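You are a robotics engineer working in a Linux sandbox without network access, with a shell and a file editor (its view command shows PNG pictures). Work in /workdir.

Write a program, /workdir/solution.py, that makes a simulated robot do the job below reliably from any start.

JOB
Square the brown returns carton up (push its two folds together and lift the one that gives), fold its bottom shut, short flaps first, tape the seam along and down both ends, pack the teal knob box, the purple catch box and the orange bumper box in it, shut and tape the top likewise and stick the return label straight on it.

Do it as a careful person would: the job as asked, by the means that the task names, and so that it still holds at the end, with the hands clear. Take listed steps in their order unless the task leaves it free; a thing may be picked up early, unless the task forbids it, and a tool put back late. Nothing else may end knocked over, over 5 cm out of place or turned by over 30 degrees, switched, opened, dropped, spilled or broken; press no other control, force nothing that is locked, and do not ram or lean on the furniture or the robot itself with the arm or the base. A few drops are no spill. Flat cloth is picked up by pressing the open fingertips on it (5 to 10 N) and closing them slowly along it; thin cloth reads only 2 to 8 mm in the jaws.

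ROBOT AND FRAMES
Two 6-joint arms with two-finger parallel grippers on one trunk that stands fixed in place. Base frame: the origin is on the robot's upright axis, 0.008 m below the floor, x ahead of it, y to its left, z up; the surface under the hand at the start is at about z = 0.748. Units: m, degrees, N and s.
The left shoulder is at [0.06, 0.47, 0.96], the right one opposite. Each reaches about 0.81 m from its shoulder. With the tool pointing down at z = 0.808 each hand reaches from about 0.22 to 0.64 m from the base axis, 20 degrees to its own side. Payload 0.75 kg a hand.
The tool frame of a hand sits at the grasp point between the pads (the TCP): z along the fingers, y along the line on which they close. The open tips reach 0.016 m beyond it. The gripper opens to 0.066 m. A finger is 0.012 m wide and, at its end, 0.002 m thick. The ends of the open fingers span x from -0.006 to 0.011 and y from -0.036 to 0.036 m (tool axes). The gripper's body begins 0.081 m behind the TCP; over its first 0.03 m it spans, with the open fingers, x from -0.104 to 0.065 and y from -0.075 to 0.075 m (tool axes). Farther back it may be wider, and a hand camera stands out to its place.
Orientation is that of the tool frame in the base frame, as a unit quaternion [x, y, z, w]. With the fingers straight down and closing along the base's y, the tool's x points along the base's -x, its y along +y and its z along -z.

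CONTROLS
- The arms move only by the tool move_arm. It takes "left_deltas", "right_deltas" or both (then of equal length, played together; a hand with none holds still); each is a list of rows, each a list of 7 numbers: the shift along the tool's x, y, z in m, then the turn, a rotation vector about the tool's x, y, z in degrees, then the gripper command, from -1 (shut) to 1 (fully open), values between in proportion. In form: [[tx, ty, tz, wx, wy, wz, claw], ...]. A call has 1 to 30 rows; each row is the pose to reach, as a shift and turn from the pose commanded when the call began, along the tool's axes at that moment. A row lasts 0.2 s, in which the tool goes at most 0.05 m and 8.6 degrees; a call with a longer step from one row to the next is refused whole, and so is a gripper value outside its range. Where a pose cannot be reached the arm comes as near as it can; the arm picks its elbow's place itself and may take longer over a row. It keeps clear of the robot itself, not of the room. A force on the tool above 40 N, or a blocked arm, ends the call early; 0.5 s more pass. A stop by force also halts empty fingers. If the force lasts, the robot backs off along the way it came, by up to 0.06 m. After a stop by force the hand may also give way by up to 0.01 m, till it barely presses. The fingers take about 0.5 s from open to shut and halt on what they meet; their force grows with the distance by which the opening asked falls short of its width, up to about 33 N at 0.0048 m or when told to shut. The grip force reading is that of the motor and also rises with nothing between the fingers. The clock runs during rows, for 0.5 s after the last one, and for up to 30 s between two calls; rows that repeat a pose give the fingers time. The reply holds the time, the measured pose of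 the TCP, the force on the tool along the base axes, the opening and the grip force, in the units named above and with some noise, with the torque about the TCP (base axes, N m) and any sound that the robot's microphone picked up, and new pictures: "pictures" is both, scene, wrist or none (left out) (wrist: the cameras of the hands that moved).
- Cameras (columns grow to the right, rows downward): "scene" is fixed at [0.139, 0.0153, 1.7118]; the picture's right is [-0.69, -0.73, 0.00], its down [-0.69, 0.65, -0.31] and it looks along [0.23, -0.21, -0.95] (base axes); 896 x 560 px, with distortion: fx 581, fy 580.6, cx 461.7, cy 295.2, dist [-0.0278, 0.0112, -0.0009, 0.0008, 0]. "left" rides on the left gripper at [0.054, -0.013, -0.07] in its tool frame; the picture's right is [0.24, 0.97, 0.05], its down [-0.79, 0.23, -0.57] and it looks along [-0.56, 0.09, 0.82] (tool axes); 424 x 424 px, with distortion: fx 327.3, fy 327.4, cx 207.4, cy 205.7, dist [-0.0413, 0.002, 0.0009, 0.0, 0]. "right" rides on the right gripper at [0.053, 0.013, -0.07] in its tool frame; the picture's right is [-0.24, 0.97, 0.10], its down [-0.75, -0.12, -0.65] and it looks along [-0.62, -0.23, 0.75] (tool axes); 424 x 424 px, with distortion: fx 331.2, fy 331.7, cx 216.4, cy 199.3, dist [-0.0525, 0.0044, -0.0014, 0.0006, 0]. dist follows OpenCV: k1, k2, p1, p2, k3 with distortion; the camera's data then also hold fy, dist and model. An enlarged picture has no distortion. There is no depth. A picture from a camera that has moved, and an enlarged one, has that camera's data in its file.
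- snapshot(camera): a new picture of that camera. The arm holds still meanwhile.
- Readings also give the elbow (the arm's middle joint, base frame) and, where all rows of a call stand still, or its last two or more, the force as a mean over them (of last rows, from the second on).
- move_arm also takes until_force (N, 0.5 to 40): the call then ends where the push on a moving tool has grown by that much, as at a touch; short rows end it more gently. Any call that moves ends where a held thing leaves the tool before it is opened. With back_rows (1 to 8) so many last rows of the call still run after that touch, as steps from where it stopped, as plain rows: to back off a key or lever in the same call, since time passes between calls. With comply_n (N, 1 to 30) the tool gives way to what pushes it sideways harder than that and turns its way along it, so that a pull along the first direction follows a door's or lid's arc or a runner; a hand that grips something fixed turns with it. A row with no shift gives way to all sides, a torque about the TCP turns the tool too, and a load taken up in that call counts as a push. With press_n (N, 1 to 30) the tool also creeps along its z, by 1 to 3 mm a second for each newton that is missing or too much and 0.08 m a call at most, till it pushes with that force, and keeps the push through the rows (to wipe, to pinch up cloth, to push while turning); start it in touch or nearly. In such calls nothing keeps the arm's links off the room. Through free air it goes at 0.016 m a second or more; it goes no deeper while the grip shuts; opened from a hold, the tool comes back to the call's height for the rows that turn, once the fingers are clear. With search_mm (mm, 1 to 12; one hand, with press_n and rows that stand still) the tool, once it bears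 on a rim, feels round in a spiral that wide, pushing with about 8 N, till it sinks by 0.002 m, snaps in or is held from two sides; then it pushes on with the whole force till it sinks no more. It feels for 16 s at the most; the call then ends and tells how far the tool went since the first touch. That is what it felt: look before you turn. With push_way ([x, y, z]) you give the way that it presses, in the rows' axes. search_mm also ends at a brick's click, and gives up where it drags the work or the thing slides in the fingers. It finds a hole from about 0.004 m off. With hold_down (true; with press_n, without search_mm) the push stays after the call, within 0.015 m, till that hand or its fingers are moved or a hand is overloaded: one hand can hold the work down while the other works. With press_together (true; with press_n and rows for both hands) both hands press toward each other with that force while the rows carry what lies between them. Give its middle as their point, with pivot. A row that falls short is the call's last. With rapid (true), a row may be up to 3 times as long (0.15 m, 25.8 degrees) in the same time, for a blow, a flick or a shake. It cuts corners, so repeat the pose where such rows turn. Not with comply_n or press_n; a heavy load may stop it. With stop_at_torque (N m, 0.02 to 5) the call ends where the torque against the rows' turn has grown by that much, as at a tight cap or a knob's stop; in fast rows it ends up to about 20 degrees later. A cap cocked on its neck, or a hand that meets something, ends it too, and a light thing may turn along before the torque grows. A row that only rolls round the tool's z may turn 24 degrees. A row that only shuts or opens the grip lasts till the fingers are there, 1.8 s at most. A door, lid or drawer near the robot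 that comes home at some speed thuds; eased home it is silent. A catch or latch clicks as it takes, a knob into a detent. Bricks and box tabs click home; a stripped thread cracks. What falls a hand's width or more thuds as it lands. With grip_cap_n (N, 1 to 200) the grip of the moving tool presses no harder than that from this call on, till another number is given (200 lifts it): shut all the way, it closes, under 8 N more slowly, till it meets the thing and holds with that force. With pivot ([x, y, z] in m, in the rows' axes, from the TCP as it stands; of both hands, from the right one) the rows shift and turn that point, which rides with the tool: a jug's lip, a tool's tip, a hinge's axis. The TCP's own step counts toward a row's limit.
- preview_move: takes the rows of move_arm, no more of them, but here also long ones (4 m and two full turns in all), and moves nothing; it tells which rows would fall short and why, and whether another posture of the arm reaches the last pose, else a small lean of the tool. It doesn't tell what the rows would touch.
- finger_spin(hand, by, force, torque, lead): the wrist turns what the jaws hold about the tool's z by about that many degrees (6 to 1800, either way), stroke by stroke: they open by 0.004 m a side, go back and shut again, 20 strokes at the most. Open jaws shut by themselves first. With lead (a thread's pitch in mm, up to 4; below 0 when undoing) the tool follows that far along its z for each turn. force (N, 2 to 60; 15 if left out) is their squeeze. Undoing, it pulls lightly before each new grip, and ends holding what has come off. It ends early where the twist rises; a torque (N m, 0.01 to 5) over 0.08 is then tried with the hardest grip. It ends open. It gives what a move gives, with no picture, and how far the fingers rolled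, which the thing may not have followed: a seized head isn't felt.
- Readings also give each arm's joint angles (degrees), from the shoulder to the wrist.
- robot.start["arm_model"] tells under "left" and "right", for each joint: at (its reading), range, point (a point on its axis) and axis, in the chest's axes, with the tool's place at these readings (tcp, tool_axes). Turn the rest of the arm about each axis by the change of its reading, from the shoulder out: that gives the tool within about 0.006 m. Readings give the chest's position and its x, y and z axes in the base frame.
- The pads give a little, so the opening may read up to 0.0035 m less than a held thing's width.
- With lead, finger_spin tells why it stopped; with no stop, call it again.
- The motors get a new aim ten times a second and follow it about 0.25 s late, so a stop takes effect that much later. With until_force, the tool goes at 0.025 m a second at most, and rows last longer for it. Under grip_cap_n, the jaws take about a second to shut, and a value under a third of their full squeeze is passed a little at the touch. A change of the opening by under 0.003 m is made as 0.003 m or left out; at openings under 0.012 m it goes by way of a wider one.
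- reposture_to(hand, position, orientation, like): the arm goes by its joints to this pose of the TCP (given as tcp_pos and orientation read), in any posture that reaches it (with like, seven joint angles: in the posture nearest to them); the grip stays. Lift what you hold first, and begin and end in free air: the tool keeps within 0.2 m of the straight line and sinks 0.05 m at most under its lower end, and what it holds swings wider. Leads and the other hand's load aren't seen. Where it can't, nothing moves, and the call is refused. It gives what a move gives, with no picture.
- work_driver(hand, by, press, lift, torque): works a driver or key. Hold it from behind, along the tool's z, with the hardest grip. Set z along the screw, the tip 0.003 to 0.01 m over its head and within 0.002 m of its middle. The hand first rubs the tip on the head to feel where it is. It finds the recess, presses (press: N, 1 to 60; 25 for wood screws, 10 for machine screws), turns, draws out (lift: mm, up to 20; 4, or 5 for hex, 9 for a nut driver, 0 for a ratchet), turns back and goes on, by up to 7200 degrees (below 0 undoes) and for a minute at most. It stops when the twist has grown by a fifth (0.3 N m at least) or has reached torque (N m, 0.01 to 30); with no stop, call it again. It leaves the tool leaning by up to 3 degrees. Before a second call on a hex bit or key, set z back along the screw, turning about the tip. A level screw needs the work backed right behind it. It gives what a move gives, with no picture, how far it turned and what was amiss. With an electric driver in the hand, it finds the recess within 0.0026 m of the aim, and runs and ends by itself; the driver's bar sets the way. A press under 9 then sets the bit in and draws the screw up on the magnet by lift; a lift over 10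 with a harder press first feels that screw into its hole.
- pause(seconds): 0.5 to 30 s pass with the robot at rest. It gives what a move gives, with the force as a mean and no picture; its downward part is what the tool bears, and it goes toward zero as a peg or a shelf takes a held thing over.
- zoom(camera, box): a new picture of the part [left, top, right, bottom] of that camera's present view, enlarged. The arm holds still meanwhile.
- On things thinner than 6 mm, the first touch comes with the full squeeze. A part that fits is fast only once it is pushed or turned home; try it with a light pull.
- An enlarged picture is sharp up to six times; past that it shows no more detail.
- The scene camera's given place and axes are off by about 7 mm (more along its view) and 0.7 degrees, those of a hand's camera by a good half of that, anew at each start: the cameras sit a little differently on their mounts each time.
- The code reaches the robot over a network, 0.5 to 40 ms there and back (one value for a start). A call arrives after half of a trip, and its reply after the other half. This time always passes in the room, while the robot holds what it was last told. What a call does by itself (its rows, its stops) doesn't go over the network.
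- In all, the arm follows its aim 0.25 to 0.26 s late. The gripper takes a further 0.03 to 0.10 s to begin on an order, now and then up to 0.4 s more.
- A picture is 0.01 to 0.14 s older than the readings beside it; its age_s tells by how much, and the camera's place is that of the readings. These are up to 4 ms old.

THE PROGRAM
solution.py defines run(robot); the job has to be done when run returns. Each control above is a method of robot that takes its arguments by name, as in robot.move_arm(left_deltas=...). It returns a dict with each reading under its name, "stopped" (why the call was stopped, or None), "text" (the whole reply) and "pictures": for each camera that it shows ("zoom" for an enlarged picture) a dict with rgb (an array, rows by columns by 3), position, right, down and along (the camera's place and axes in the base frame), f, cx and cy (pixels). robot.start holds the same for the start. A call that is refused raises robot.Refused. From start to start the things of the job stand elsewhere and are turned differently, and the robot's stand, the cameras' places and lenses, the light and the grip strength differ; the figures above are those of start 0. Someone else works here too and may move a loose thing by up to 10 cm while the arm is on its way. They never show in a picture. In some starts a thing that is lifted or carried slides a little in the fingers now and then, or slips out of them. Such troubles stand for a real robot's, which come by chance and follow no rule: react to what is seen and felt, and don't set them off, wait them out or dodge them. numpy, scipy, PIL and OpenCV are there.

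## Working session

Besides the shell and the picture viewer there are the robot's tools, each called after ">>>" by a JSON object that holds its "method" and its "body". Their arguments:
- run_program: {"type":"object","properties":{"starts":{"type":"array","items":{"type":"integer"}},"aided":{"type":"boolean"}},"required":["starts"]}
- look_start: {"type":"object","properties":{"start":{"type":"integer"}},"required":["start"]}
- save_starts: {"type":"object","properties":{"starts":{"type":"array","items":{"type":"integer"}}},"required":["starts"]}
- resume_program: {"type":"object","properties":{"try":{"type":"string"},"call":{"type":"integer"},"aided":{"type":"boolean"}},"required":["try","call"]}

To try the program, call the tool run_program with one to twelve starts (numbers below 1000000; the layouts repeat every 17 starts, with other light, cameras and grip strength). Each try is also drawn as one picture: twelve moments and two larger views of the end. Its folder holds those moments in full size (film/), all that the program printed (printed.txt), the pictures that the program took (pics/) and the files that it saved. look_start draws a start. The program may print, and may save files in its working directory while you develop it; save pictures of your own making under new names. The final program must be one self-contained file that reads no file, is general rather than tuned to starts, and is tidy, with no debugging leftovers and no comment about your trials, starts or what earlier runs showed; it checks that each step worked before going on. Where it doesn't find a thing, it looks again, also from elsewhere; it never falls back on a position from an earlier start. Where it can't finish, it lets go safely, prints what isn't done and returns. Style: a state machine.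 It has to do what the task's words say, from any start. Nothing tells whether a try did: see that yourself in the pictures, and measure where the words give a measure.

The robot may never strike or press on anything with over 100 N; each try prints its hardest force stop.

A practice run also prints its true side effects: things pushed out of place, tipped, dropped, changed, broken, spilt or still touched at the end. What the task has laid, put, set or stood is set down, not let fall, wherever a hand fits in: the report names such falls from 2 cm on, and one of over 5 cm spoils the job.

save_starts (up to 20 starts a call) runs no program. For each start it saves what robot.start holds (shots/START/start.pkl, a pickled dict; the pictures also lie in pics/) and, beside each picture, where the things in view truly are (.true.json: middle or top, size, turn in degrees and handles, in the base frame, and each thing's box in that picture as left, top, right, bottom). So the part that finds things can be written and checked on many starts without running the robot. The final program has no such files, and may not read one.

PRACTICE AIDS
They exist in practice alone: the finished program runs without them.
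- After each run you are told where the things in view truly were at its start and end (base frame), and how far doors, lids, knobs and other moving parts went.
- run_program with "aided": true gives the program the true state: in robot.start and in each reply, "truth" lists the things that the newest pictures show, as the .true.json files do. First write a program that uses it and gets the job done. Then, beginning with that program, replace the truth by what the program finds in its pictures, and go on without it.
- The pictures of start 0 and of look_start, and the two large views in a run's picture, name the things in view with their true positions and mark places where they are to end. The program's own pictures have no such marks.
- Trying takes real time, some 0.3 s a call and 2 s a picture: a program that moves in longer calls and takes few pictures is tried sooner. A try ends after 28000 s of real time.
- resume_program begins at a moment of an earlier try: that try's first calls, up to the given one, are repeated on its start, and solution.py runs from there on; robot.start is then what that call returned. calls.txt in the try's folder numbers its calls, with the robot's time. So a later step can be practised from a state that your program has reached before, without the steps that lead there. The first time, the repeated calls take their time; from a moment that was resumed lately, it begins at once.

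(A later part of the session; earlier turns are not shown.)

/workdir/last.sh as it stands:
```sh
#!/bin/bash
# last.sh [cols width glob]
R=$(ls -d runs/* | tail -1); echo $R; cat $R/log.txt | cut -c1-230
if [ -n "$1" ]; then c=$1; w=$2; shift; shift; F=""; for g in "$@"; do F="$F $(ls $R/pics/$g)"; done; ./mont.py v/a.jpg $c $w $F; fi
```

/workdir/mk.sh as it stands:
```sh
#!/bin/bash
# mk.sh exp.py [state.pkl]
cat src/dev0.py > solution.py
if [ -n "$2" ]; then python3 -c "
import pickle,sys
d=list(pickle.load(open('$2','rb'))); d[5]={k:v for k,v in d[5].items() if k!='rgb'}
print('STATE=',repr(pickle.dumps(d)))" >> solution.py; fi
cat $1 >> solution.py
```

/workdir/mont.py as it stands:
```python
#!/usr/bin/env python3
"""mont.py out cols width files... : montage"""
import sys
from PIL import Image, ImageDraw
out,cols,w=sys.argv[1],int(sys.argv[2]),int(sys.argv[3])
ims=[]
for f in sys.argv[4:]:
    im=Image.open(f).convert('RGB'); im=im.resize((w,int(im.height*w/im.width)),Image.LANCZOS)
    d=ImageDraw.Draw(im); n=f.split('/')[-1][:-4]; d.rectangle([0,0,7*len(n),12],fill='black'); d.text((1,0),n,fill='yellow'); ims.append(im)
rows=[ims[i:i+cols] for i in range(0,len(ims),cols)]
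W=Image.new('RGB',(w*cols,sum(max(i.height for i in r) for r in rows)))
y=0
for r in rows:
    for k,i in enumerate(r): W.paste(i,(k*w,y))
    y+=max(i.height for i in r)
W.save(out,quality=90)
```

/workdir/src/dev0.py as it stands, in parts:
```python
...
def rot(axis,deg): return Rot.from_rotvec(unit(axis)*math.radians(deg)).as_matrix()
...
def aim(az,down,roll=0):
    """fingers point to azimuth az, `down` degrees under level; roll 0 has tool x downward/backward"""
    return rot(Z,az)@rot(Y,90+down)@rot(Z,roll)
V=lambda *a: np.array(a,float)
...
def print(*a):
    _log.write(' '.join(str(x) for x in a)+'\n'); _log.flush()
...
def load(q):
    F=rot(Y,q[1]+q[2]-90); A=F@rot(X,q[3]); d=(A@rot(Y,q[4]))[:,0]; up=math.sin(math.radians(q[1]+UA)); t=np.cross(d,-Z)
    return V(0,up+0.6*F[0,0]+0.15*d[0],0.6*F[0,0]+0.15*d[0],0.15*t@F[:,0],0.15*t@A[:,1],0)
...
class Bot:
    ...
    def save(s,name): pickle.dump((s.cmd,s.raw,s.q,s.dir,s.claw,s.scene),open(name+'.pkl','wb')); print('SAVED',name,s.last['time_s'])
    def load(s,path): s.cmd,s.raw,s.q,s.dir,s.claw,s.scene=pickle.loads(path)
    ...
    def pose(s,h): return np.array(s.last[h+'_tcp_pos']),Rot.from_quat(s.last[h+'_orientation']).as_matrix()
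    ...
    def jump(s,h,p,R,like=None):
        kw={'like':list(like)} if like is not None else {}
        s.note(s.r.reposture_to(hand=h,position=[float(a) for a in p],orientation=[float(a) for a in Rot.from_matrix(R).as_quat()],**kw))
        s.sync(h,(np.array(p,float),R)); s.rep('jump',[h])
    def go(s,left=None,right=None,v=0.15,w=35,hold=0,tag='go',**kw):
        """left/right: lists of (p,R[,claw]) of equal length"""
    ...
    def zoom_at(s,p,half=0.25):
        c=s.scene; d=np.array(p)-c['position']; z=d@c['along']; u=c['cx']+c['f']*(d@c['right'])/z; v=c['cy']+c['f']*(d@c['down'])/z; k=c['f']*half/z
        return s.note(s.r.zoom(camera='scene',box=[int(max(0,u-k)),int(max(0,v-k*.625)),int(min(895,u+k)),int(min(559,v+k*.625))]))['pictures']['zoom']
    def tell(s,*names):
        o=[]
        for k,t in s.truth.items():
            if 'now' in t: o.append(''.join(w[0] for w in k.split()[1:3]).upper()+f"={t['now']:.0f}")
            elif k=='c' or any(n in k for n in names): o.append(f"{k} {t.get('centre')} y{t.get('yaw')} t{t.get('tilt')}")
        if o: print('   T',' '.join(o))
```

View /workdir/start0/pics/000_scene.png

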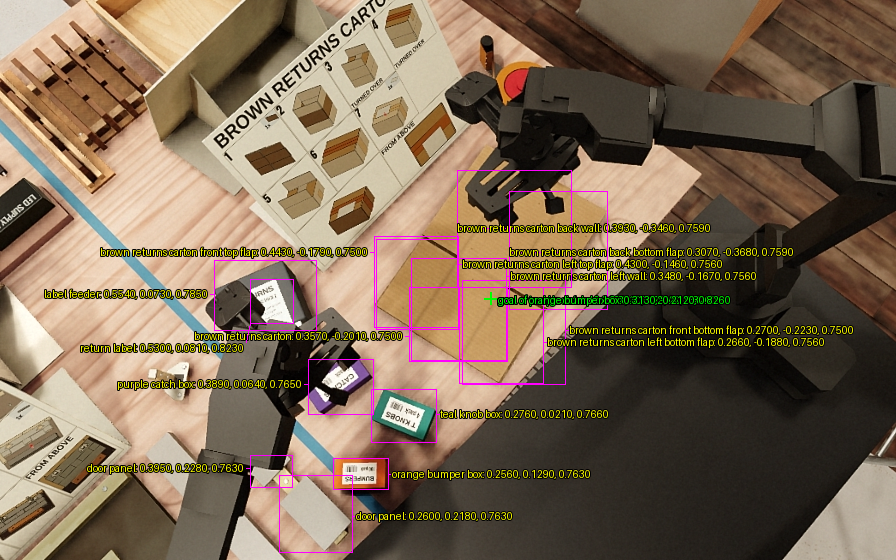

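```bash
cd /workdir; ls runs/014_start2 runs/014_start2/pics runs/014_start2/film; cat runs/014_start2/calls.txt | tail -15; cat exp/e4.py; cat exp/e3.py; ls v; python3 -c "
import json
print(json.dumps(json.load(open('shots/2/pics/000_scene.true.json')))[:6000])"
```

```text
runs/014_start2:
calls.txt
film
film.png
log.txt
pics
printed.txt
s1.pkl
solution.py

runs/014_start2/film:
00_39s.png
01_47s.png
02_47s.png
03_77s.png
04_77s.png
05_82s.png
06_82s.png
07_88s.png
08_88s.png
09_103s.png
10_103s.png
11_103s.png

runs/014_start2/pics:
060_zoom.json
060_zoom.png
062_zoom.json
062_zoom.png
064_zoom.json
064_zoom.png
067_zoom.json
067_zoom.png
36 80.8 s move_arm
37 80.8 s zoom
38 82.4 s move_arm
39 82.4 s zoom
40 86.1 s move_arm
41 86.1 s zoom
42 87.7 s move_arm
43 89.0 s move_arm
44 89.0 s zoom
45 91.2 s move_arm
46 91.2 s zoom
47 92.5 s move_arm
48 92.5 s zoom
49 103.0 s pause
50 103.1 s zoom
def run(robot):
    b=Bot(robot); b.load(STATE); zt=0.743; b.quiet=True
    b.jump('left',*b.pose('left')); b.jump('right',*b.pose('right'))
    c=V(0.382,-0.025,zt); az=-91; u=rot(Z,az)@X; A=c-0.11*u; C=c+0.26*u; B=c+0.11*u; m=c+0.075*u
    RL=aim(az,55,-90); RR=aim(az+180,50,90)
    tip=lambda p,R: (p-0.016*R[:,2]+0.002*R[:,1]*np.sign(-R[2,1]),R,-1)
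    b.go(left=tip(A-0.012*u+0.08*Z,RL),right=tip(C+0.012*u+0.08*Z,RR))
    b.go(left=tip(A-0.012*u-0.003*Z,RL),right=tip(C+0.012*u-0.004*Z,RR),v=0.06,hold=2)
    dz=b.pose('right')[0][2]-tip(C+0.0026*Z,RR)[0][2]; print('dz',dz)
    for hh in (0.0087,0.0105,0.007):
        b.quiet=True
        b.go(left=tip(A-0.008*u+0.004*Z,RL),right=tip(C+0.012*u+(hh+dz)*Z,RR),v=0.03,hold=1)
        b.quiet=False
        for d,h in ((0.004,0),(0.022,0.012),(0.026,0.03)):
            b.go(left=tip(A+d*u+0.002*Z,RL),right=tip(C-d*u+(hh+dz+h)*Z,RR),v=0.03,hold=2)
            if h==0: robot.zoom(camera='right',box=[110,100,300,290]); robot.zoom(camera='left',box=[110,100,300,290])
            b.note(robot.snapshot(camera='right')); b.tell()
        if b.truth.get('c right wall',{'now':2})['now']>2.5: break
        b.quiet=True
        b.go(left=tip(A-0.004*u+0.002*Z,RL),right=tip(C+0.002*u+(hh+dz)*Z,RR),v=0.03,hold=1)
    b.save('s1')
def run(robot):
    b=Bot(robot); b.scene=robot.start['pictures']['scene']; rng=np.random.default_rng(0); D=[]; shots=[]
    b.rep=lambda *a:None
    b.jump('left',V(0.3,0.55,1.1),aim(0,90)); b.jump('right',V(0.15,-0.8,1.1),aim(-70,90))
    r=robot.snapshot(camera='scene'); shots.append(('scene',None,r['pictures']['scene'],r['truth']))
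    for y in (0.2,-0.1,-0.35): shots.append(('scene',None,b.zoom_at(V(0.45,y,0.75),0.36),None))
    for h,s in (('right',-1),('left',1)):
        p=V(0.38,s*0.25,1.0); R=aim(-s*30,80); b.jump(h,p,R)
        for i in range(70):
            while True:
                k=[0.12,0.03,0.008,0.003,0.03][i%5]
                p2=p+rng.normal(size=3)*k; R2=rmat(rng.normal(size=3)*k*200)@R; q=ik(h,p2,R2)
                if q is not None and (q>LO+15).all() and (q<HI-10).all() and q[4]>25 and q[2]>35 and 0.27<p2[0]<0.43 and -0.1<s*p2[1]<0.4 and 0.88<p2[2]<1.08 and R2[2,2]<-0.6 and abs(q[5])<130: break
            p,R=p2,R2; q0=toq(h,b.last[h+'_joint angles']); c0=b.cmd[h]; hold=int(rng.integers(0,2))*3
            r=b.go(**{h:(p,R)},hold=hold,**({'pictures':'wrist'} if i%5==0 else {}))
            D.append(dict(h=h,q0=q0,c0=c0,c=(p,R),qc=q,q=toq(h,r[h+'_joint angles']),pose=b.pose(h),hold=hold,F=r[h+'_force'],M=r[h+'_moment'],keys=[k for k in r if 'reach' in k]))
            if i%5==0: shots.append((h,{k:v for k,v in r.items() if k!='pictures'},r['pictures'][h],r['truth']))
        b.jump(h,V(0.15,s*0.8,1.1),aim(s*70,90))
    pickle.dump((D,shots),open('id.pkl','wb'))
a.jpg
g0.jpg
g12.jpg
g16.jpg
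g4.jpg
g8.jpg
{"time_s": 0.0, "things": [{"name": "brown returns carton", "centre": [0.443, 0.002, 0.745], "size": [0.22, 0.101, 0.004], "yaw": -88.0, "tilt": 0, "foot_top_z": [0.743, 0.747], "box": [362, 262, 480, 320]}, {"name": "teal knob box", "centre": [0.247, 0.131, 0.761], "size": [0.091, 0.052, 0.036], "yaw": -127.0, "tilt": 0, "foot_top_z": [0.743, 0.78], "box": [374, 380, 446, 435]}, {"name": "brown returns carton inside", "top": [0.398, 0.0, 0.822], "size": [0.208, 0.138], "yaw": -88.0}, {"name": "purple catch box", "centre": [0.381, 0.179, 0.76], "size": [0.101, 0.05, 0.034], "yaw": -142.0, "tilt": 0, "foot_top_z": [0.743, 0.778], "box": [307, 304, 384, 370]}, {"name": "orange bumper box", "centre": [0.232, 0.265, 0.758], "size": [0.081, 0.045, 0.03], "yaw": 21.0, "tilt": 0, "foot_top_z": [0.743, 0.773], "box": [294, 421, 358, 489]}, {"name": "return label", "centre": [0.503, 0.23, 0.818], "size": [0.076, 0.114, 0.0], "yaw": -66.0, "tilt": 0, "foot_top_z": [0.818, 0.819], "box": [235, 224, 325, 308]}, {"name": "door panel", "centre": [0.395, 0.372, 0.758], "size": [0.106, 0.06, 0.006], "yaw": 7.0, "tilt": 0, "foot_top_z": [0.755, 0.762], "box": [185, 339, 253, 422]}, {"name": "brown returns carton back bottom flap", "centre": [0.359, -0.151, 0.754], "handles": [[0.33, -0.188, 0.754]], "moves": "turns", "axis": [0.03, -1.0, 0.0], "pivot": [0.397, -0.15, 0.754], "now": 0.0, "shut_open": [90.0, 0.0], "box": [479, 224, 623, 319]}, {"name": "label feeder", "centre": [0.527, 0.24, 0.781], "size": [0.12, 0.118, 0.075], "yaw": -66.0, "tilt": 0, "foot_top_z": [0.743, 0.818], "box": [225, 204, 327, 319]}, {"name": "press-in hinge", "centre": [0.521, 0.408, 0.779], "size": [0.065, 0.037, 0.072], "yaw": -41.0, "tilt": 0, "foot_top_z": [0.743, 0.816], "box": [149, 294, 192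, 336]}, {"name": "brown returns carton front bottom flap", "centre": [0.354, -0.001, 0.745], "handles": [[0.323, 0.033, 0.745]], "moves": "turns", "axis": [-0.03, 1.0, 0.0], "pivot": [0.392, 0.0, 0.745], "now": 0.0, "shut_open": [90.0, 0.0], "box": [391, 278, 538, 362]}, {"name": "brown returns carton back wall", "centre": [0.448, -0.148, 0.754], "moves": "turns", "axis": [-1.0, -0.03, 0.0], "pivot": [0.451, -0.258, 0.752], "now": 178.0, "shut_open": [90.0, 0.0], "box": [448, 190, 600, 278]}, {"name": "brown returns carton left bottom flap", "centre": [0.357, 0.034, 0.752], "handles": [[0.328, 0.009, 0.752]], "moves": "turns", "axis": [0.03, -1.0, 0.03], "pivot": [0.395, 0.035, 0.752], "now": 0.0, "shut_open": [90.0, 0.0], "box": [389, 276, 496, 359]}, {"name": "door panel", "centre": [0.252, 0.357, 0.758], "size": [0.106, 0.06, 0.006], "yaw": 10.0, "tilt": 0, "foot_top_z": [0.755, 0.762], "box": [222, 425, 296, 516]}, {"name": "plain stile", "centre": [0.342, 0.469, 0.753], "size": [0.353, 0.054, 0.019], "yaw": -172.0, "tilt": 0, "foot_top_z": [0.743, 0.763], "box": [101, 328, 231, 553]}, {"name": "brown returns carton left wall", "centre": [0.441, 0.037, 0.752], "moves": "turns", "axis": [-1.0, -0.03, 0.0], "pivot": [0.444, -0.038, 0.752], "now": 2.0, "shut_open": [90.0, 0.0], "box": [362, 226, 475, 316]}]}
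```

```bash
cd /workdir; for r in runs/002_start8 runs/003_start1 runs/004_start2 runs/005_start2 runs/007_start2 runs/008_start2; do echo $r; ls $r/pics | grep png | tr '\n' ' '; echo; done; cat exp/e1.py; cat exp/e2.py; cat exp/e5.py; ls pics
```

```text
runs/002_start8
000_left.png 000_right.png 000_scene.png 003_scene.png 004_zoom.png 005_zoom.png 006_zoom.png 007_zoom.png 008_zoom.png 009_zoom.png 010_zoom.png 011_zoom.png 
runs/003_start1
000_left.png 000_right.png 000_scene.png 001_right.png 002_zoom.png 003_right.png 004_zoom.png 005_right.png 007_zoom.png 008_right.png 009_zoom.png 010_right.png 012_zoom.png 016_zoom.png 
runs/004_start2
000_left.png 000_right.png 000_scene.png 001_left.png 001_right.png 001_scene.png 002_zoom.png 003_zoom.png 
runs/005_start2
000_left.png 000_right.png 000_scene.png 012_scene.png 016_left.png 016_right.png 016_scene.png 017_zoom.png 018_right.png 019_zoom.png 020_right.png 022_zoom.png 023_right.png 024_zoom.png 027_zoom.png 030_zoom.png 
runs/007_start2
000_left.png 000_right.png 000_scene.png 012_scene.png 016_left.png 016_right.png 016_scene.png 017_zoom.png 018_right.png 019_zoom.png 020_right.png 022_zoom.png 023_right.png 024_zoom.png 027_zoom.png 030_zoom.png 
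runs/008_start2
000_left.png 000_right.png 000_scene.png 013_scene.png 017_left.png 017_right.png 017_scene.png 018_zoom.png 019_right.png 020_zoom.png 021_right.png 022_zoom.png 023_right.png 025_zoom.png 027_zoom.png 030_zoom.png 
def run(robot):
    t0=time.time()
    b=Bot(robot); b.scene=robot.start['pictures']['scene']
    g=V(0.453,-0.522,0.762)
    def look(tgt,az,down,dist,roll=0):
        R=aim(az,down,roll); cam=V(0.053,0.013,-0.07); al=V(-0.62,-0.23,0.75)
        p=tgt-R@(cam+al*dist)
        b.go(right=(p,R),pictures='wrist'); b.tell('gun'); print('real',time.time()-t0)
    look(g,0,128,0.36)
    b.r.zoom(camera='right',box=[60,20,380,400])
    look(g+V(0.11,0,0),0,128,0.2)
    b.r.zoom(camera='right',box=[100,80,330,320])
    look(g+V(0.11,0,0),-60,85,0.2)
    b.r.zoom(camera='right',box=[100,80,330,320])
    look(g+V(0.11,0,0),70,85,0.2)
    b.r.zoom(camera='right',box=[100,80,330,320])
    look(g+V(-0.05,0,0),80,85,0.22)
    b.r.zoom(camera='right',box=[70,60,360,340])
    b.go(right=(V(0.3,-0.2,1.05),aim(0,90)))
    b.go(right=(V(0.3,-0.1,1.05),aim(0,90)),hold=3)
    b.zoom_at(g,0.2); b.tell('gun')
    b.jump('right',V(0.3,-0.1,1.05),aim(0,90))
    print('real',time.time()-t0)
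def run(robot):
    b=Bot(robot); b.scene=robot.start['pictures']['scene']; zt=0.743; b.quiet=True
    Rb=aim(38,90); b.jump('left',*b.pose('left')); b.jump('right',*b.pose('right'))
    b.go(left=[(V(0.381,0.179,zt+0.1),Rb,1),(V(0.381,0.179,zt+0.028),Rb,1)],hold=1)
    b.go(left=(None,None,-1),hold=3,grip_cap_n=12)
    b.go(left=[(V(0.381,0.179,zt+0.1),Rb),(V(0.345,0.275,zt+0.1),aim(0,90)),(V(0.345,0.275,zt+0.029),aim(0,90))],hold=1)
    b.go(left=(None,None,1),hold=2,grip_cap_n=200)
    c=V(0.443,0.002,zt); u=rot(Z,-88)@X; m=c+0.075*u
    b.go(left=(V(0.345,0.275,zt+0.15),aim(0,90)),right=(m+0.06*Z,aim(0,90),1))
    b.go(right=(m+0.017*Z,aim(0,90),1),v=0.05,hold=2)
    sh=V(-0.08,-0.03,0)
    b.go(right=(m+0.017*Z+sh,aim(0,90),1),v=0.08,hold=1)
    b.go(right=(m+0.1*Z+sh,aim(0,90),1))
    b.go(right=(V(0.36,-0.31,zt+0.12),aim(92,60,90),-0.4),pictures='scene'); b.tell('gun'); b.quiet=False
    t=b.truth['c']; c=V(*t['centre'][:2],zt); az=t['yaw']; u=rot(Z,az)@X; A=c-0.11*u; C=c+0.26*u; B=c+0.11*u
    RL=aim(az,38,0); RR=aim(az+180,52,90)
    tl=lambda p: p-0.016*RL[:,2]
    tr=lambda p,R=RR: p-0.016*R[:,2]-0.0115*R[:,1]*np.sign(-R[2,1])
    b.go(left=(tl(A-0.02*u+0.08*Z),RL,1),right=(tr(C+0.02*u+0.08*Z),RR,-0.4))
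    b.go(left=(tl(A-0.015*u+0.008*Z),RL,1),right=(tr(C+0.012*u+0.003*Z),RR,-0.4),v=0.06,hold=2)
    b.go(left=(tl(A-0.002*u+0.006*Z),RL,1),right=(tr(C-0.008*u+0.003*Z),RR,-0.4),v=0.03,hold=2,pictures='both'); b.tell()
    b.zoom_at(m+sh,0.3); b.save('s1')
    for ths in ([5,10,15,20],[30,40,50],[60,70,80,90]):
        b.go(right=[(tr(B+(0.141-t*0.0001)*(math.cos(math.radians(t))*u+math.sin(math.radians(t))*Z)-0.003*u),RR) for t in ths],v=0.05,hold=1,pictures='wrist')
        b.zoom_at(m+sh,0.3); b.tell()
    p,R=b.cmd['right']; b.save('s2')
    b.go(right=(p+0.1*u+0.05*Z,RR),v=0.05,hold=3)
    b.zoom_at(m+sh,0.3); b.tell()
    robot.pause(seconds=5)
    b.zoom_at(m+sh,0.3); b.tell(); b.save('s3')
def run(robot):
    b=Bot(robot); b.load(STATE); zt=0.743
    az=-94; u=rot(Z,az)@X; m=V(0.39,-0.09,0.8)
    pl,RL=b.pose('left'); pr,RR=b.pose('right')
    arc=lambda t: 0.15*(math.cos(math.radians(t))*u+math.sin(math.radians(t))*Z)
    for t,d in ((12,0.012),(18,0.016),(25,0.018),(35,0.018),(50,0.014),(70,0.008),(90,0.004)):
        b.go(left=(pl+d*u-0.6*d*X,RL),right=(pr-arc(8)-0.008*Z+arc(t)-d*u-0.4*d*X,RR),v=0.04,hold=2,pictures='wrist'); b.tell()
        if t>40: b.zoom_at(m,0.3); b.tell()
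    b.save('s1')
    p,R=b.cmd['right']
    b.go(right=(p+0.1*u+0.02*Z,RR),v=0.05,hold=3)
    b.zoom_at(m,0.3); b.tell()
    robot.pause(seconds=5)
    b.snap(); b.tell(); b.save('s3')
```

View /workdir/runs/014_start2/film.png

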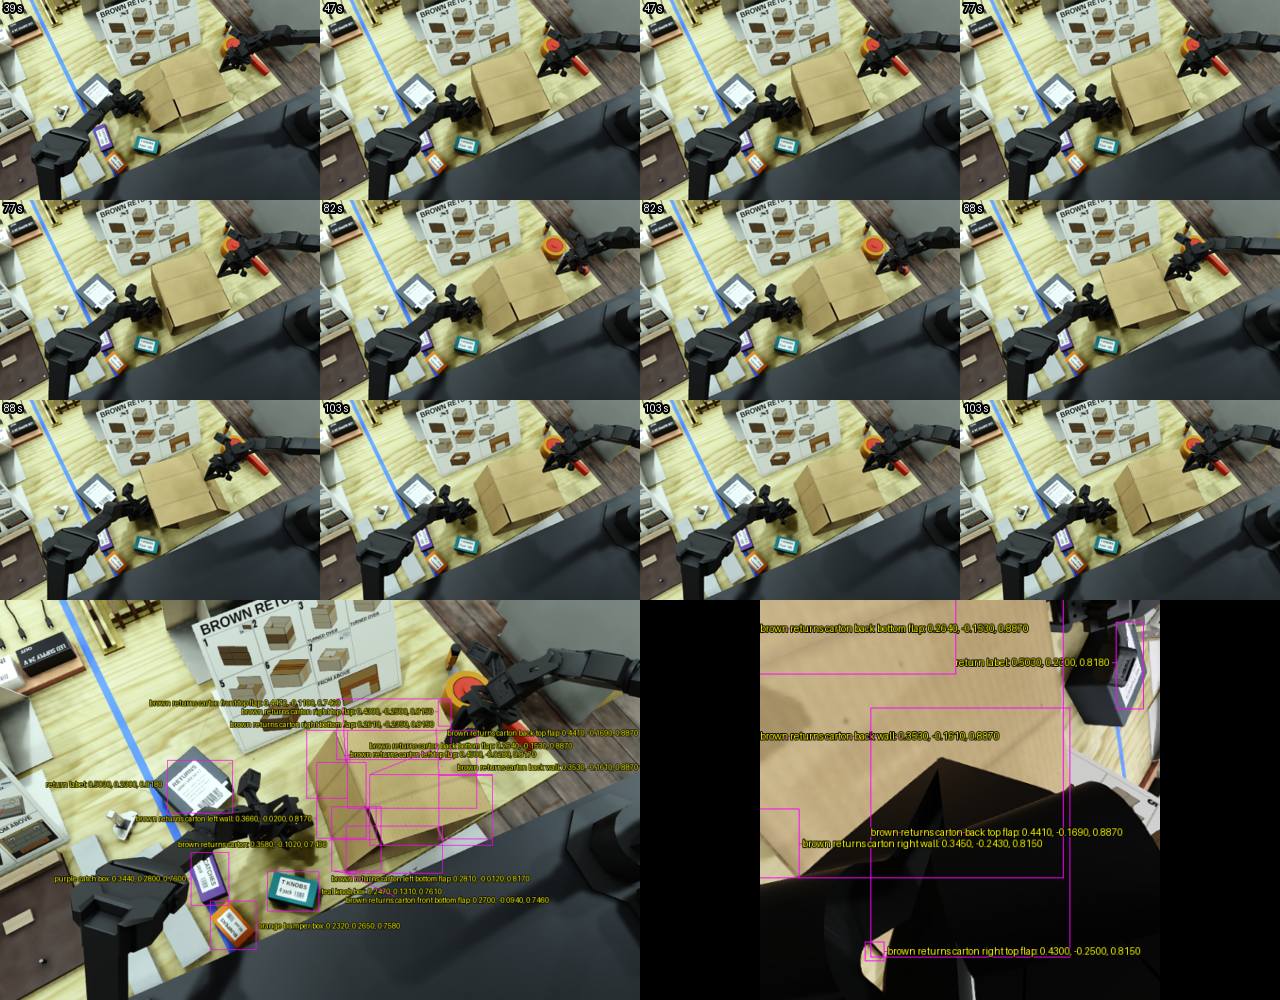

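```bash
cd /workdir; ./mont.py v/a.jpg 3 520 runs/003_start1/pics/002_zoom.png runs/003_start1/pics/004_zoom.png runs/003_start1/pics/007_zoom.png runs/003_start1/pics/009_zoom.png runs/003_start1/pics/012_zoom.png runs/003_start1/pics/016_zoom.png; ./mont.py v/b.jpg 2 800 runs/002_start8/pics/00[4-7]_zoom.png
```

```text
(no output)
```

View /workdir/v/a.jpg

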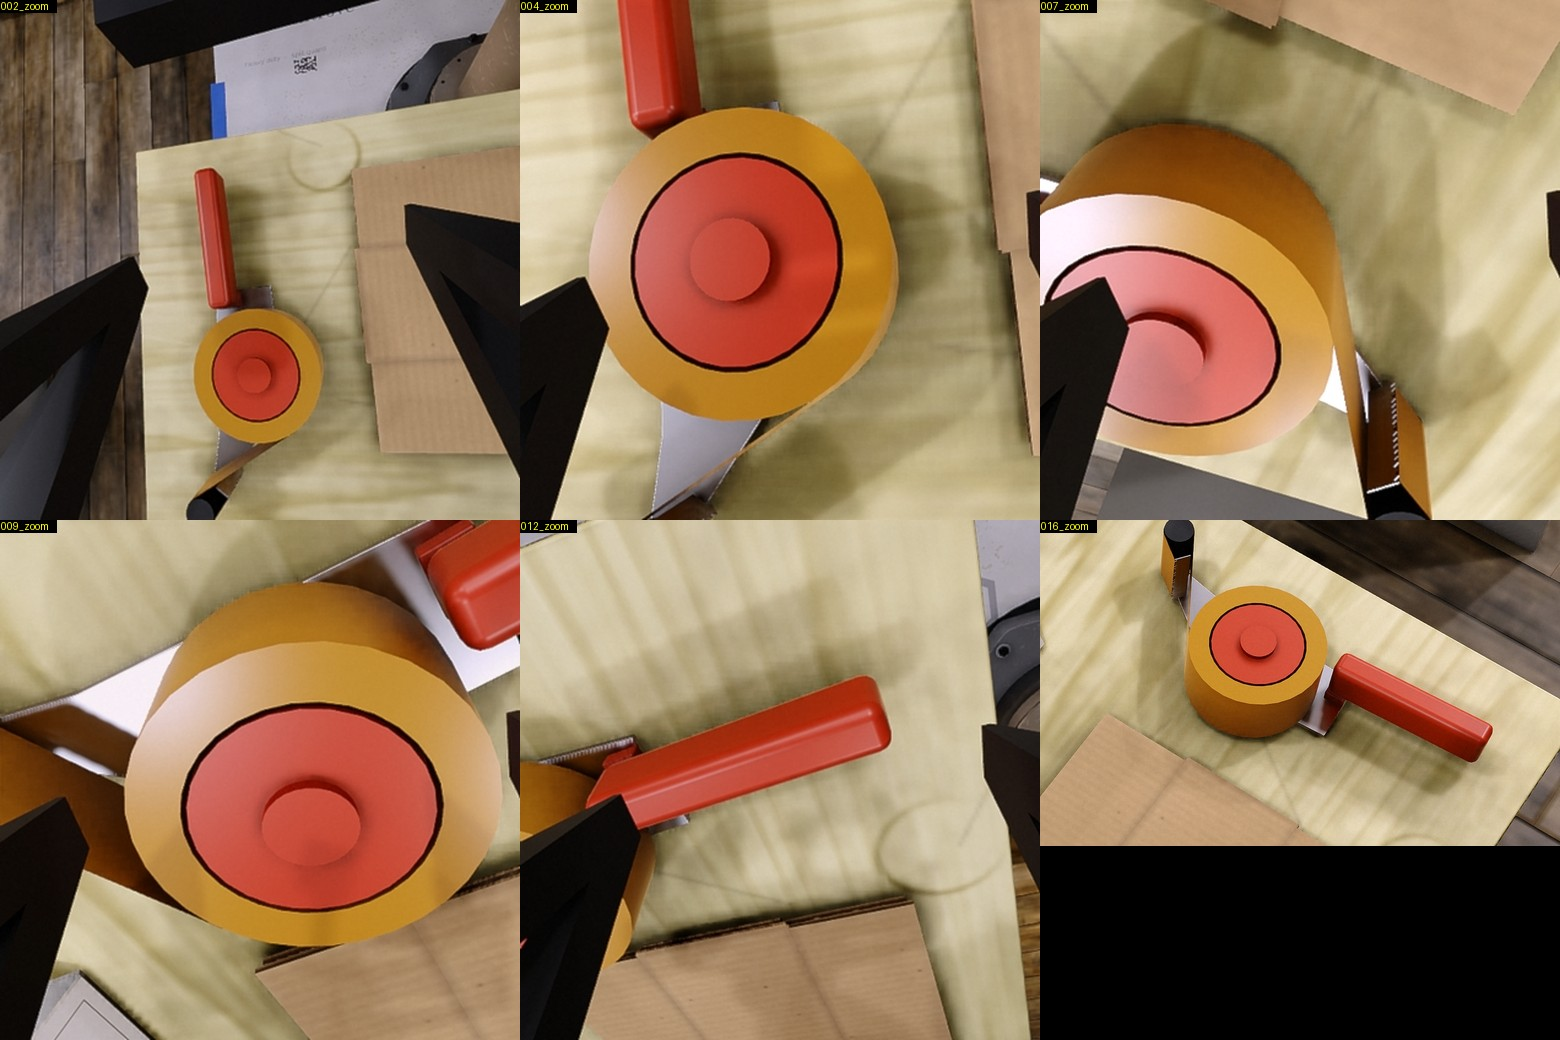

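View /workdir/v/b.jpg

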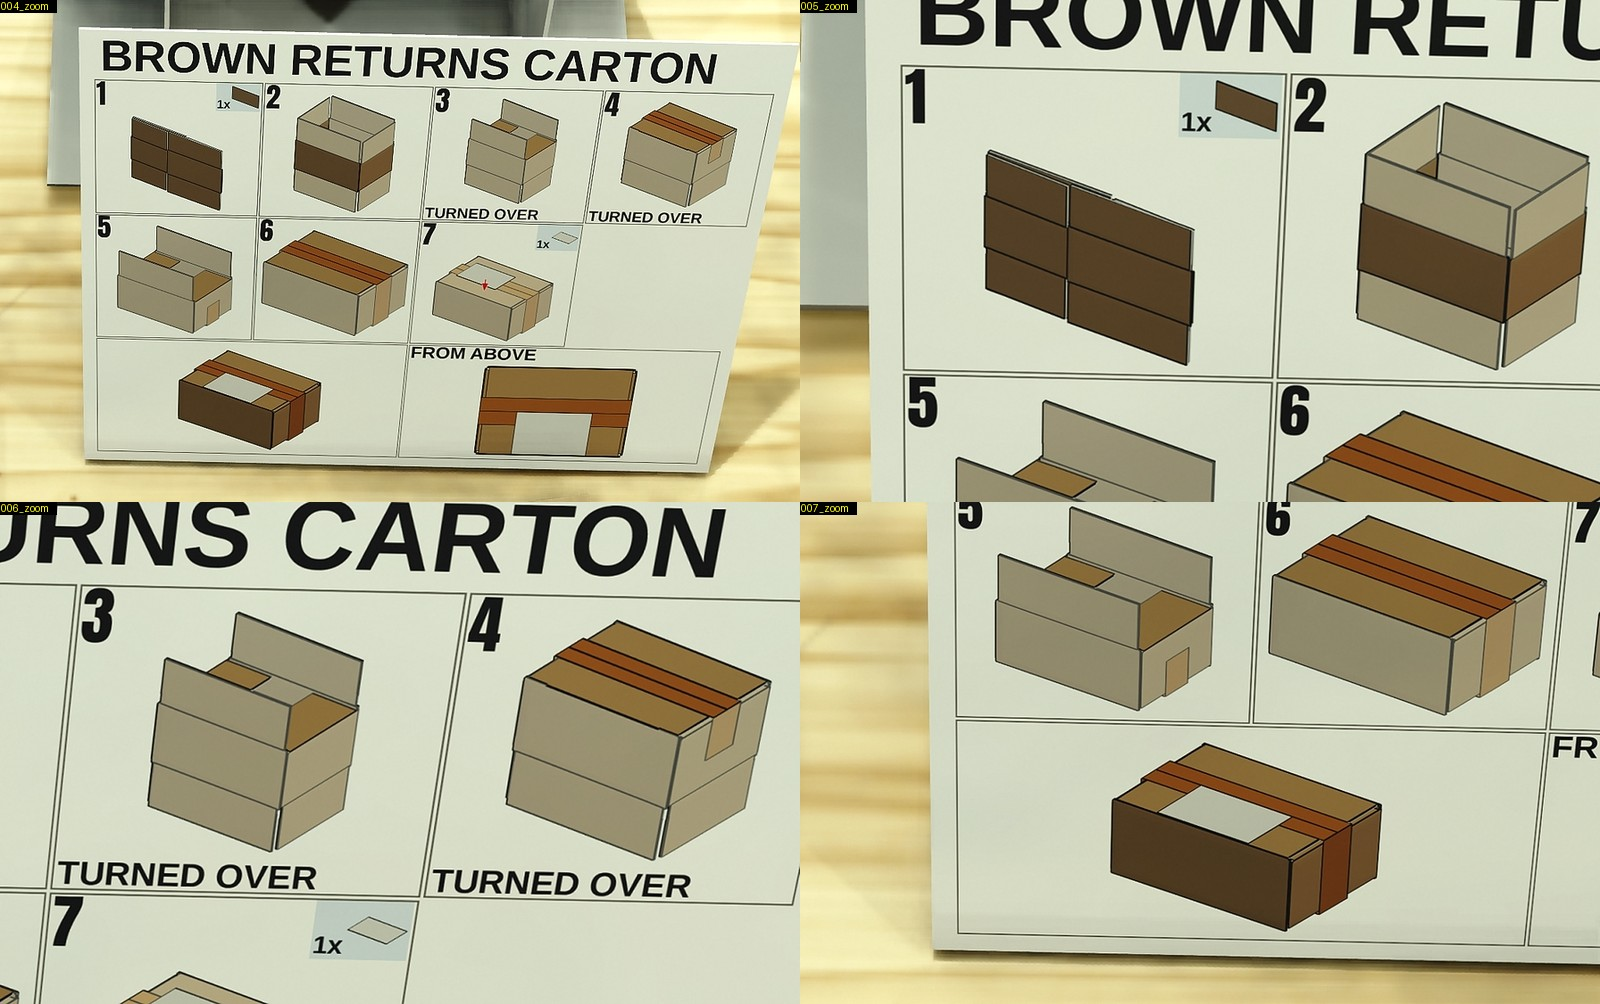

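```bash
cd /workdir; cat > exp/e8.py <<'E'
def run(robot):
    b=Bot(robot); b.scene=robot.start['pictures']['scene']; zt=0.743
    b.jump('left',*b.pose('left')); b.jump('right',*b.pose('right'))
    G=V(0.47,-0.429,0.772); Rg0=rot(Z,14); Rgt=aim(0,55,0); grip=V(-0.075,-0.017,-0.003); roller=V(0.141,-0.051,0)
    R=Rg0@Rgt; p=G+Rg0@grip
    b.go(right=[(p-0.08*R[:,2]+0.03*Z,R,0.4),(p-0.05*R[:,2],R,0.4)],hold=1,pictures='wrist'); 
    b.go(right=(p,R,0.4),v=0.08,hold=1)
    b.go(right=(None,None,-1),hold=3,pictures='both'); b.tell('gun')
    print([ (k,t) for k,t in b.truth.items() if 'gun' in k or 'tape' in k])
    b.go(right=(p+0.1*Z,R),v=0.08,hold=3,pictures='both'); b.tell('gun')
    def tool(pr,n,t,phi):
        c,s=math.cos(math.radians(phi)),math.sin(math.radians(phi)); x=c*n+s*t; y=s*n-c*t; Rg=np.column_stack([x,y,np.cross(x,y)])
        return pr+Rg@(grip-roller),Rg@Rgt
    s=rot(Z,110)@X; p0=V(0.45,-0.22,zt+0.012+0.012)
    b.go(right=tool(p0+0.1*Z,-Z,s,-20),left=(V(0.45,0.07,zt+0.08),aim(-70,45),-1),hold=2,pictures='both'); b.tell('gun')
    b.go(right=tool(p0+0.02*Z,-Z,s,-20),left=(V(0.45,0.07,zt+0.014),aim(-70,45),-1),hold=2,pictures='both'); b.tell('gun')
    print([ (k,t) for k,t in b.truth.items() if 'gun' in k or 'tape' in k])
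    b.save('s1')
E
./mk.sh exp/e8.py
```

```text
(no output)
```

>>> {"method": "run_program", "body": {"starts": [2], "aided": true}}

```text
start 2: the program ran to its end; ended at 16 s after 8 calls; force stops 0; side effects: w tape gun is still touched; picture: runs/015_start2/film.png
truly, at the start (base frame, m): brown returns carton middle [0.443, 0.002, 0.745], turned -88.0 degrees; teal knob box middle [0.247, 0.131, 0.761], turned -127.0 degrees; brown returns carton inside top [0.398, 0.0, 0.822], turned -88.0 degrees; purple catch box middle [0.381, 0.179, 0.76], turned -142.0 degrees; orange bumper box middle [0.232, 0.265, 0.758], turned 21.0 degrees; return label middle [0.503, 0.23, 0.818], turned -66.0 degrees; door panel middle [0.395, 0.372, 0.758], turned 7.0 degrees; brown returns carton back bottom flap middle [0.359, -0.151, 0.754], turned to 0.0 degrees (shut 90.0, open 0.0); label feeder middle [0.527, 0.24, 0.781], turned -66.0 degrees; press-in hinge middle [0.521, 0.408, 0.779], turned -41.0 degrees; brown returns carton front bottom flap middle [0.354, -0.001, 0.745], turned to 0.0 degrees (shut 90.0, open 0.0); brown returns carton back wall middle [0.448, -0.148, 0.754], turned to 178.0 degrees (shut 90.0, open 0.0); brown returns carton left bottom flap middle [0.357, 0.034, 0.752], turned to 0.0 degrees (shut 90.0, open 0.0); door panel middle [0.252, 0.357, 0.758], turned 10.0 degrees; plain stile middle [0.342, 0.469, 0.753], turned -172.0 degrees; brown returns carton left wall middle [0.441, 0.037, 0.752], turned to 2.0 degrees (shut 90.0, open 0.0)
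truly, at the end (base frame, m): brown returns carton middle [0.443, 0.002, 0.745], turned -88.0 degrees; teal knob box middle [0.247, 0.131, 0.761], turned -127.0 degrees; brown returns carton inside top [0.398, 0.0, 0.822], turned -88.0 degrees; purple catch box middle [0.381, 0.179, 0.76], turned -142.0 degrees; orange bumper box middle [0.232, 0.265, 0.758], turned 21.0 degrees; return label middle [0.503, 0.23, 0.818], turned -66.0 degrees; red tape gun middle [0.498, -0.313, 0.956], turned -20.0 degrees; brown returns carton left wall middle [0.441, 0.037, 0.752], turned to 2.0 degrees (shut 90.0, open 0.0); label feeder middle [0.527, 0.24, 0.781], turned -66.0 degrees; brown returns carton left bottom flap middle [0.357, 0.034, 0.752], turned to 0.0 degrees (shut 90.0, open 0.0); brown returns carton left top flap middle [0.526, 0.04, 0.752], turned to 0.0 degrees (shut 90.0, open 0.0); brown returns carton front bottom flap middle [0.354, -0.001, 0.745], turned to 0.0 degrees (shut 90.0, open 0.0); brown returns carton front top flap middle [0.531, 0.005, 0.745], turned to 0.0 degrees (shut 90.0, open 0.0); door panel middle [0.395, 0.372, 0.758], turned 7.0 degrees; brown returns carton back wall middle [0.448, -0.148, 0.754], turned to 178.0 degrees (shut 90.0, open 0.0); press-in hinge middle [0.521, 0.408, 0.779], turned -41.0 degrees
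truly, parts that move: brown returns carton back bottom flap turns from 90 (shut) to 0 (open) degrees: 0 at the start, 0 to 0 on the way, 0 at the end; brown returns carton front bottom flap turns from 90 (shut) to 0 (open) degrees: 0 at the start, 0 to 0 on the way, 0 at the end; brown returns carton back wall turns from 90 (shut) to 0 (open) degrees: 178 at the start, 178 to 178 on the way, 178 at the end; brown returns carton left bottom flap turns from 90 (shut) to 0 (open) degrees: 0 at the start, 0 to 0 on the way, 0 at the end; brown returns carton left wall turns from 90 (shut) to 0 (open) degrees: 2 at the start, 2 to 2 on the way, 2 at the end; brown returns carton back top flap turns from 90 (shut) to 0 (open) degrees: 0 at the start, 0 to 0 on the way, 0 at the end; brown returns carton right wall turns from 90 (shut) to 0 (open) degrees: 2 at the start, 2 to 2 on the way, 2 at the end; brown returns carton right top flap turns from 90 (shut) to 0 (open) degrees: -0 at the start, -0 to -0 on the way, -0 at the end
```

```bash
cd /workdir; ./last.sh 4 400 '0*[1-9]_right.png' '00[7-9]_left.png' '00[7-9]_scene.png'; tail -3 runs/$(ls runs | tail -1)/calls.txt
```

```text
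runs/015_start2
0.8 jump l p[0.409 0.326 1.004] e[ 0  0 -2] r0.2 F[0 0 3] w66
1.5 jump r p[ 0.341 -0.089  1.008] e[ 0  0 -4] r0.4 F[-2 -2  1] w66
5.6 go r p[ 0.375 -0.469  0.809] e[ 1  2 -1] r0.2 F[-4  0  3] w46
7.2 go r p[ 0.402 -0.463  0.769] e[1 1 0] r0.2 F[-4  0  5] w46
8.7 go r p[ 0.403 -0.463  0.769] e[2 1 0] r0.6 F[-3 -2  6] w22
   T c [0.443, 0.002, 0.745] y-88.0 t0 red tape gun [0.471, -0.427, 0.772] y13.0 t0 BB=0 BW=178 BT=0 LW=2
[('red tape gun', {'name': 'red tape gun', 'centre': [0.471, -0.427, 0.772], 'size': [0.307, 0.125, 0.058], 'yaw': 13.0, 'tilt': 0, 'foot_top_z': [0.743, 0.801], 'handles': [[0.383, -0.464, 0.772]]})]
11.2 go r p[ 0.397 -0.462  0.867] e[-5  1 -2] r0.9 F[ 3  2 -8] w22
   T c [0.443, 0.002, 0.745] y-88.0 t0 red tape gun [0.459, -0.425, 0.837] y15.0 t27 RW=2 BB=0 RT=-0 BW=178
LIMIT right [  36.934  -12.087  127.782  -55.084   19.625 -179.009]
15.2 go l p[0.435 0.146 0.873] e[-15  76  50] r24.2 F[-6  4  2] w0
15.2 go r p[ 0.425 -0.269  1.011] e[-14 -89 -71] r49.0 F[-5 -6 -4] w22
   !! {'right hand out of reach, approached as far as the arm can': 'row 17 (row 17: joint 6 at its end (1 is at the shoulder); short by 0.004 m and 2.0 degrees)'}
   T c [0.443, 0.002, 0.745] y-88.0 t0 red tape gun [0.486, -0.296, 0.972] y-20.0 t90 LW=2 LB=0 LT=0 FB=0 FT=0 BW=178 BB=0
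16.1 go l p[0.432 0.15  0.836] e[-18  80  79] r23.8 F[2 0 4] w0
16.1 go r p[ 0.435 -0.287  0.994] e[  -3 -107   -8] r51.0 F[-1  0  1] w22
   !! {'right hand out of reach, approached as far as the arm can': 'row 2 (row 2: joint 6 at its end (1 is at the shoulder); short by 0.029 m and 1.0 degrees)'}
   T c [0.443, 0.002, 0.745] y-88.0 t0 red tape gun [0.498, -0.313, 0.956] y-20.0 t89 LW=2 LB=0 LT=0 FB=0 FT=0 BW=178
[('red tape gun', {'name': 'red tape gun', 'centre': [0.498, -0.313, 0.956], 'size': [0.307, 0.125, 0.058], 'yaw': -20.0, 'tilt': 89, 'foot_top_z': [0.806, 1.107], 'handles': [[0.422, -0.286, 1.007]]})]
SAVED s1 16.1
6 11.2 s move_arm
7 15.2 s move_arm
8 16.1 s move_arm
```

View /workdir/v/a.jpg

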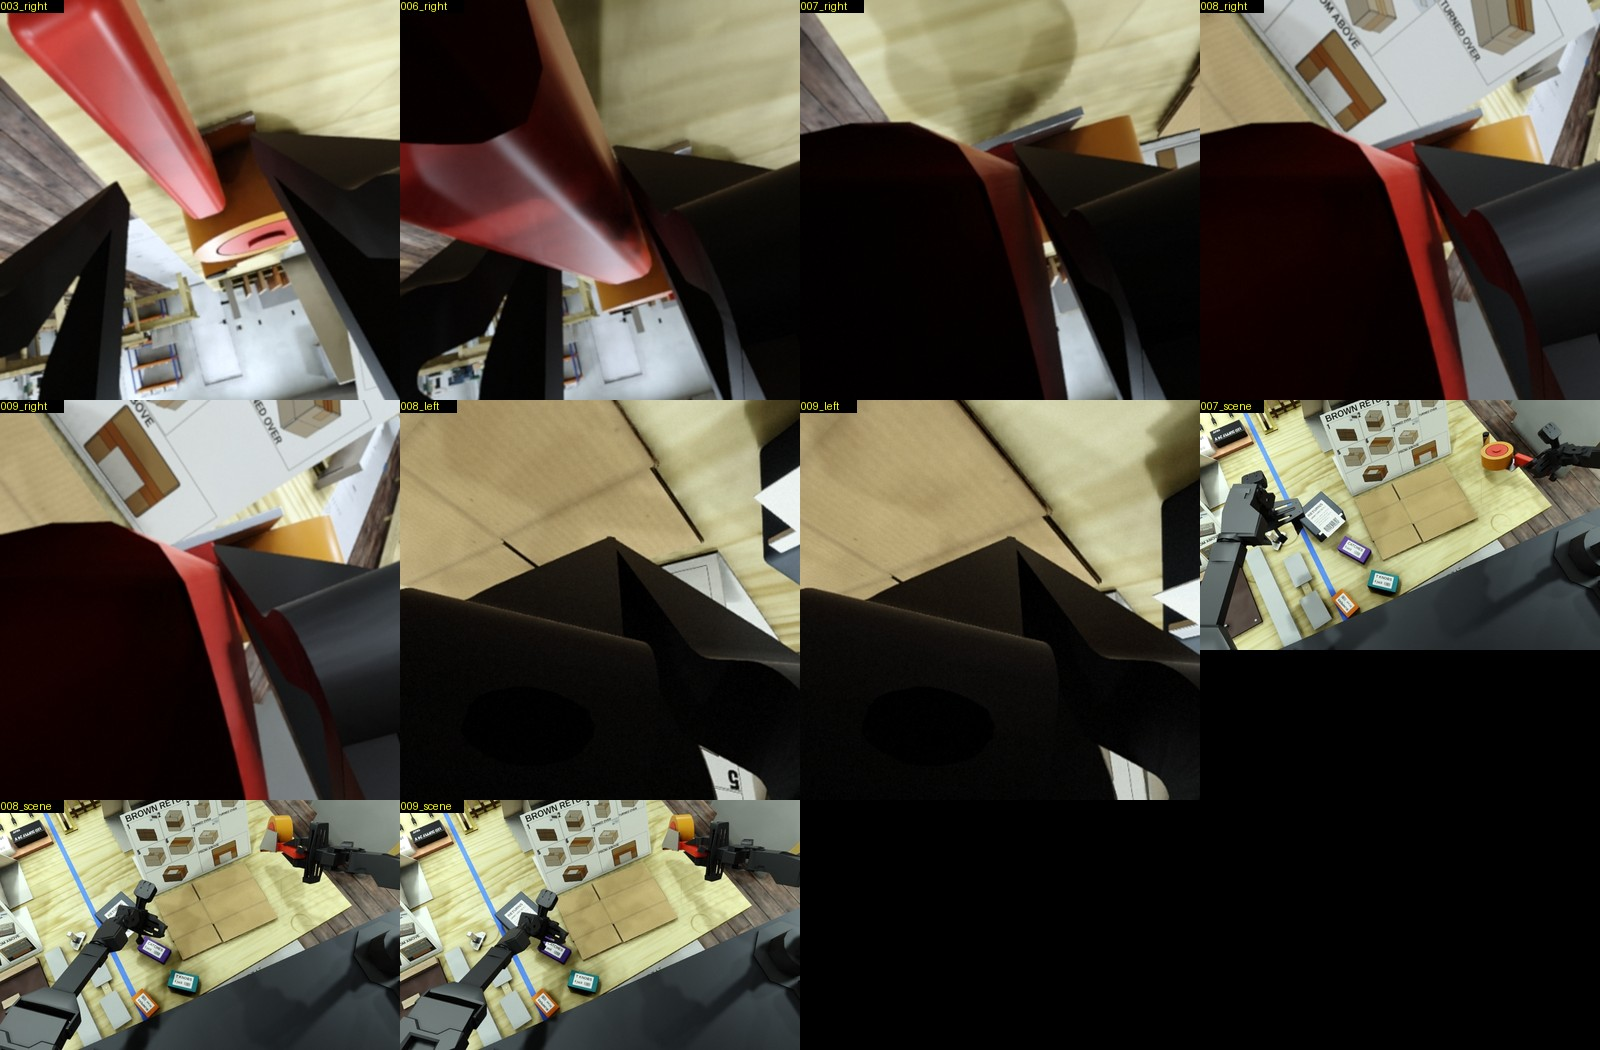

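```bash
cd /workdir; cat > exp/e9.py <<'E'
def run(robot):
    b=Bot(robot); b.scene=robot.start['pictures']['scene']; zt=0.743; b.quiet=True
    b.jump('left',*b.pose('left')); b.jump('right',*b.pose('right'))
    G=V(0.47,-0.429,0.772); yaw=14
    for pitch,gx,gz in ((90,-0.045,-0.006),(70,-0.045,-0.006),(90,-0.045,0.014),(110,-0.06,-0.006),(70,-0.045,0.004)):
        Rg0=rot(Z,yaw); R=Rg0@aim(0,pitch,0); p=G+Rg0@V(gx,-0.017,gz)
        b.go(right=[(p+0.09*Z,R,0.4),(p+0.05*Z,R,0.4)])
        b.go(right=(p,R,0.4),v=0.08,hold=1)
        b.go(right=(None,None,-1),hold=3)
        r=b.go(right=(p+0.07*Z,R),v=0.05,hold=6); b.zoom_at(G,0.2); print(pitch,gx,gz,r['right_gripper_width'],r['right_grasp_force'],r['right_force'],r['right_moment']); b.tell('gun')
        r=b.go(right=(p+0.05*Z,R),v=0.05,hold=15); b.zoom_at(G,0.2); print(r['right_force'],r['right_moment']); b.tell('gun')
        b.go(right=(p,R),v=0.05,hold=2); b.go(right=(None,None,0.4),hold=2); b.go(right=(p+0.09*Z,R))
        b.zoom_at(G,0.2); t=b.truth.get('red tape gun')
        if t: G=V(*t['centre']); yaw=t['yaw']
E
./mk.sh exp/e9.py
```

```text
(no output)
```

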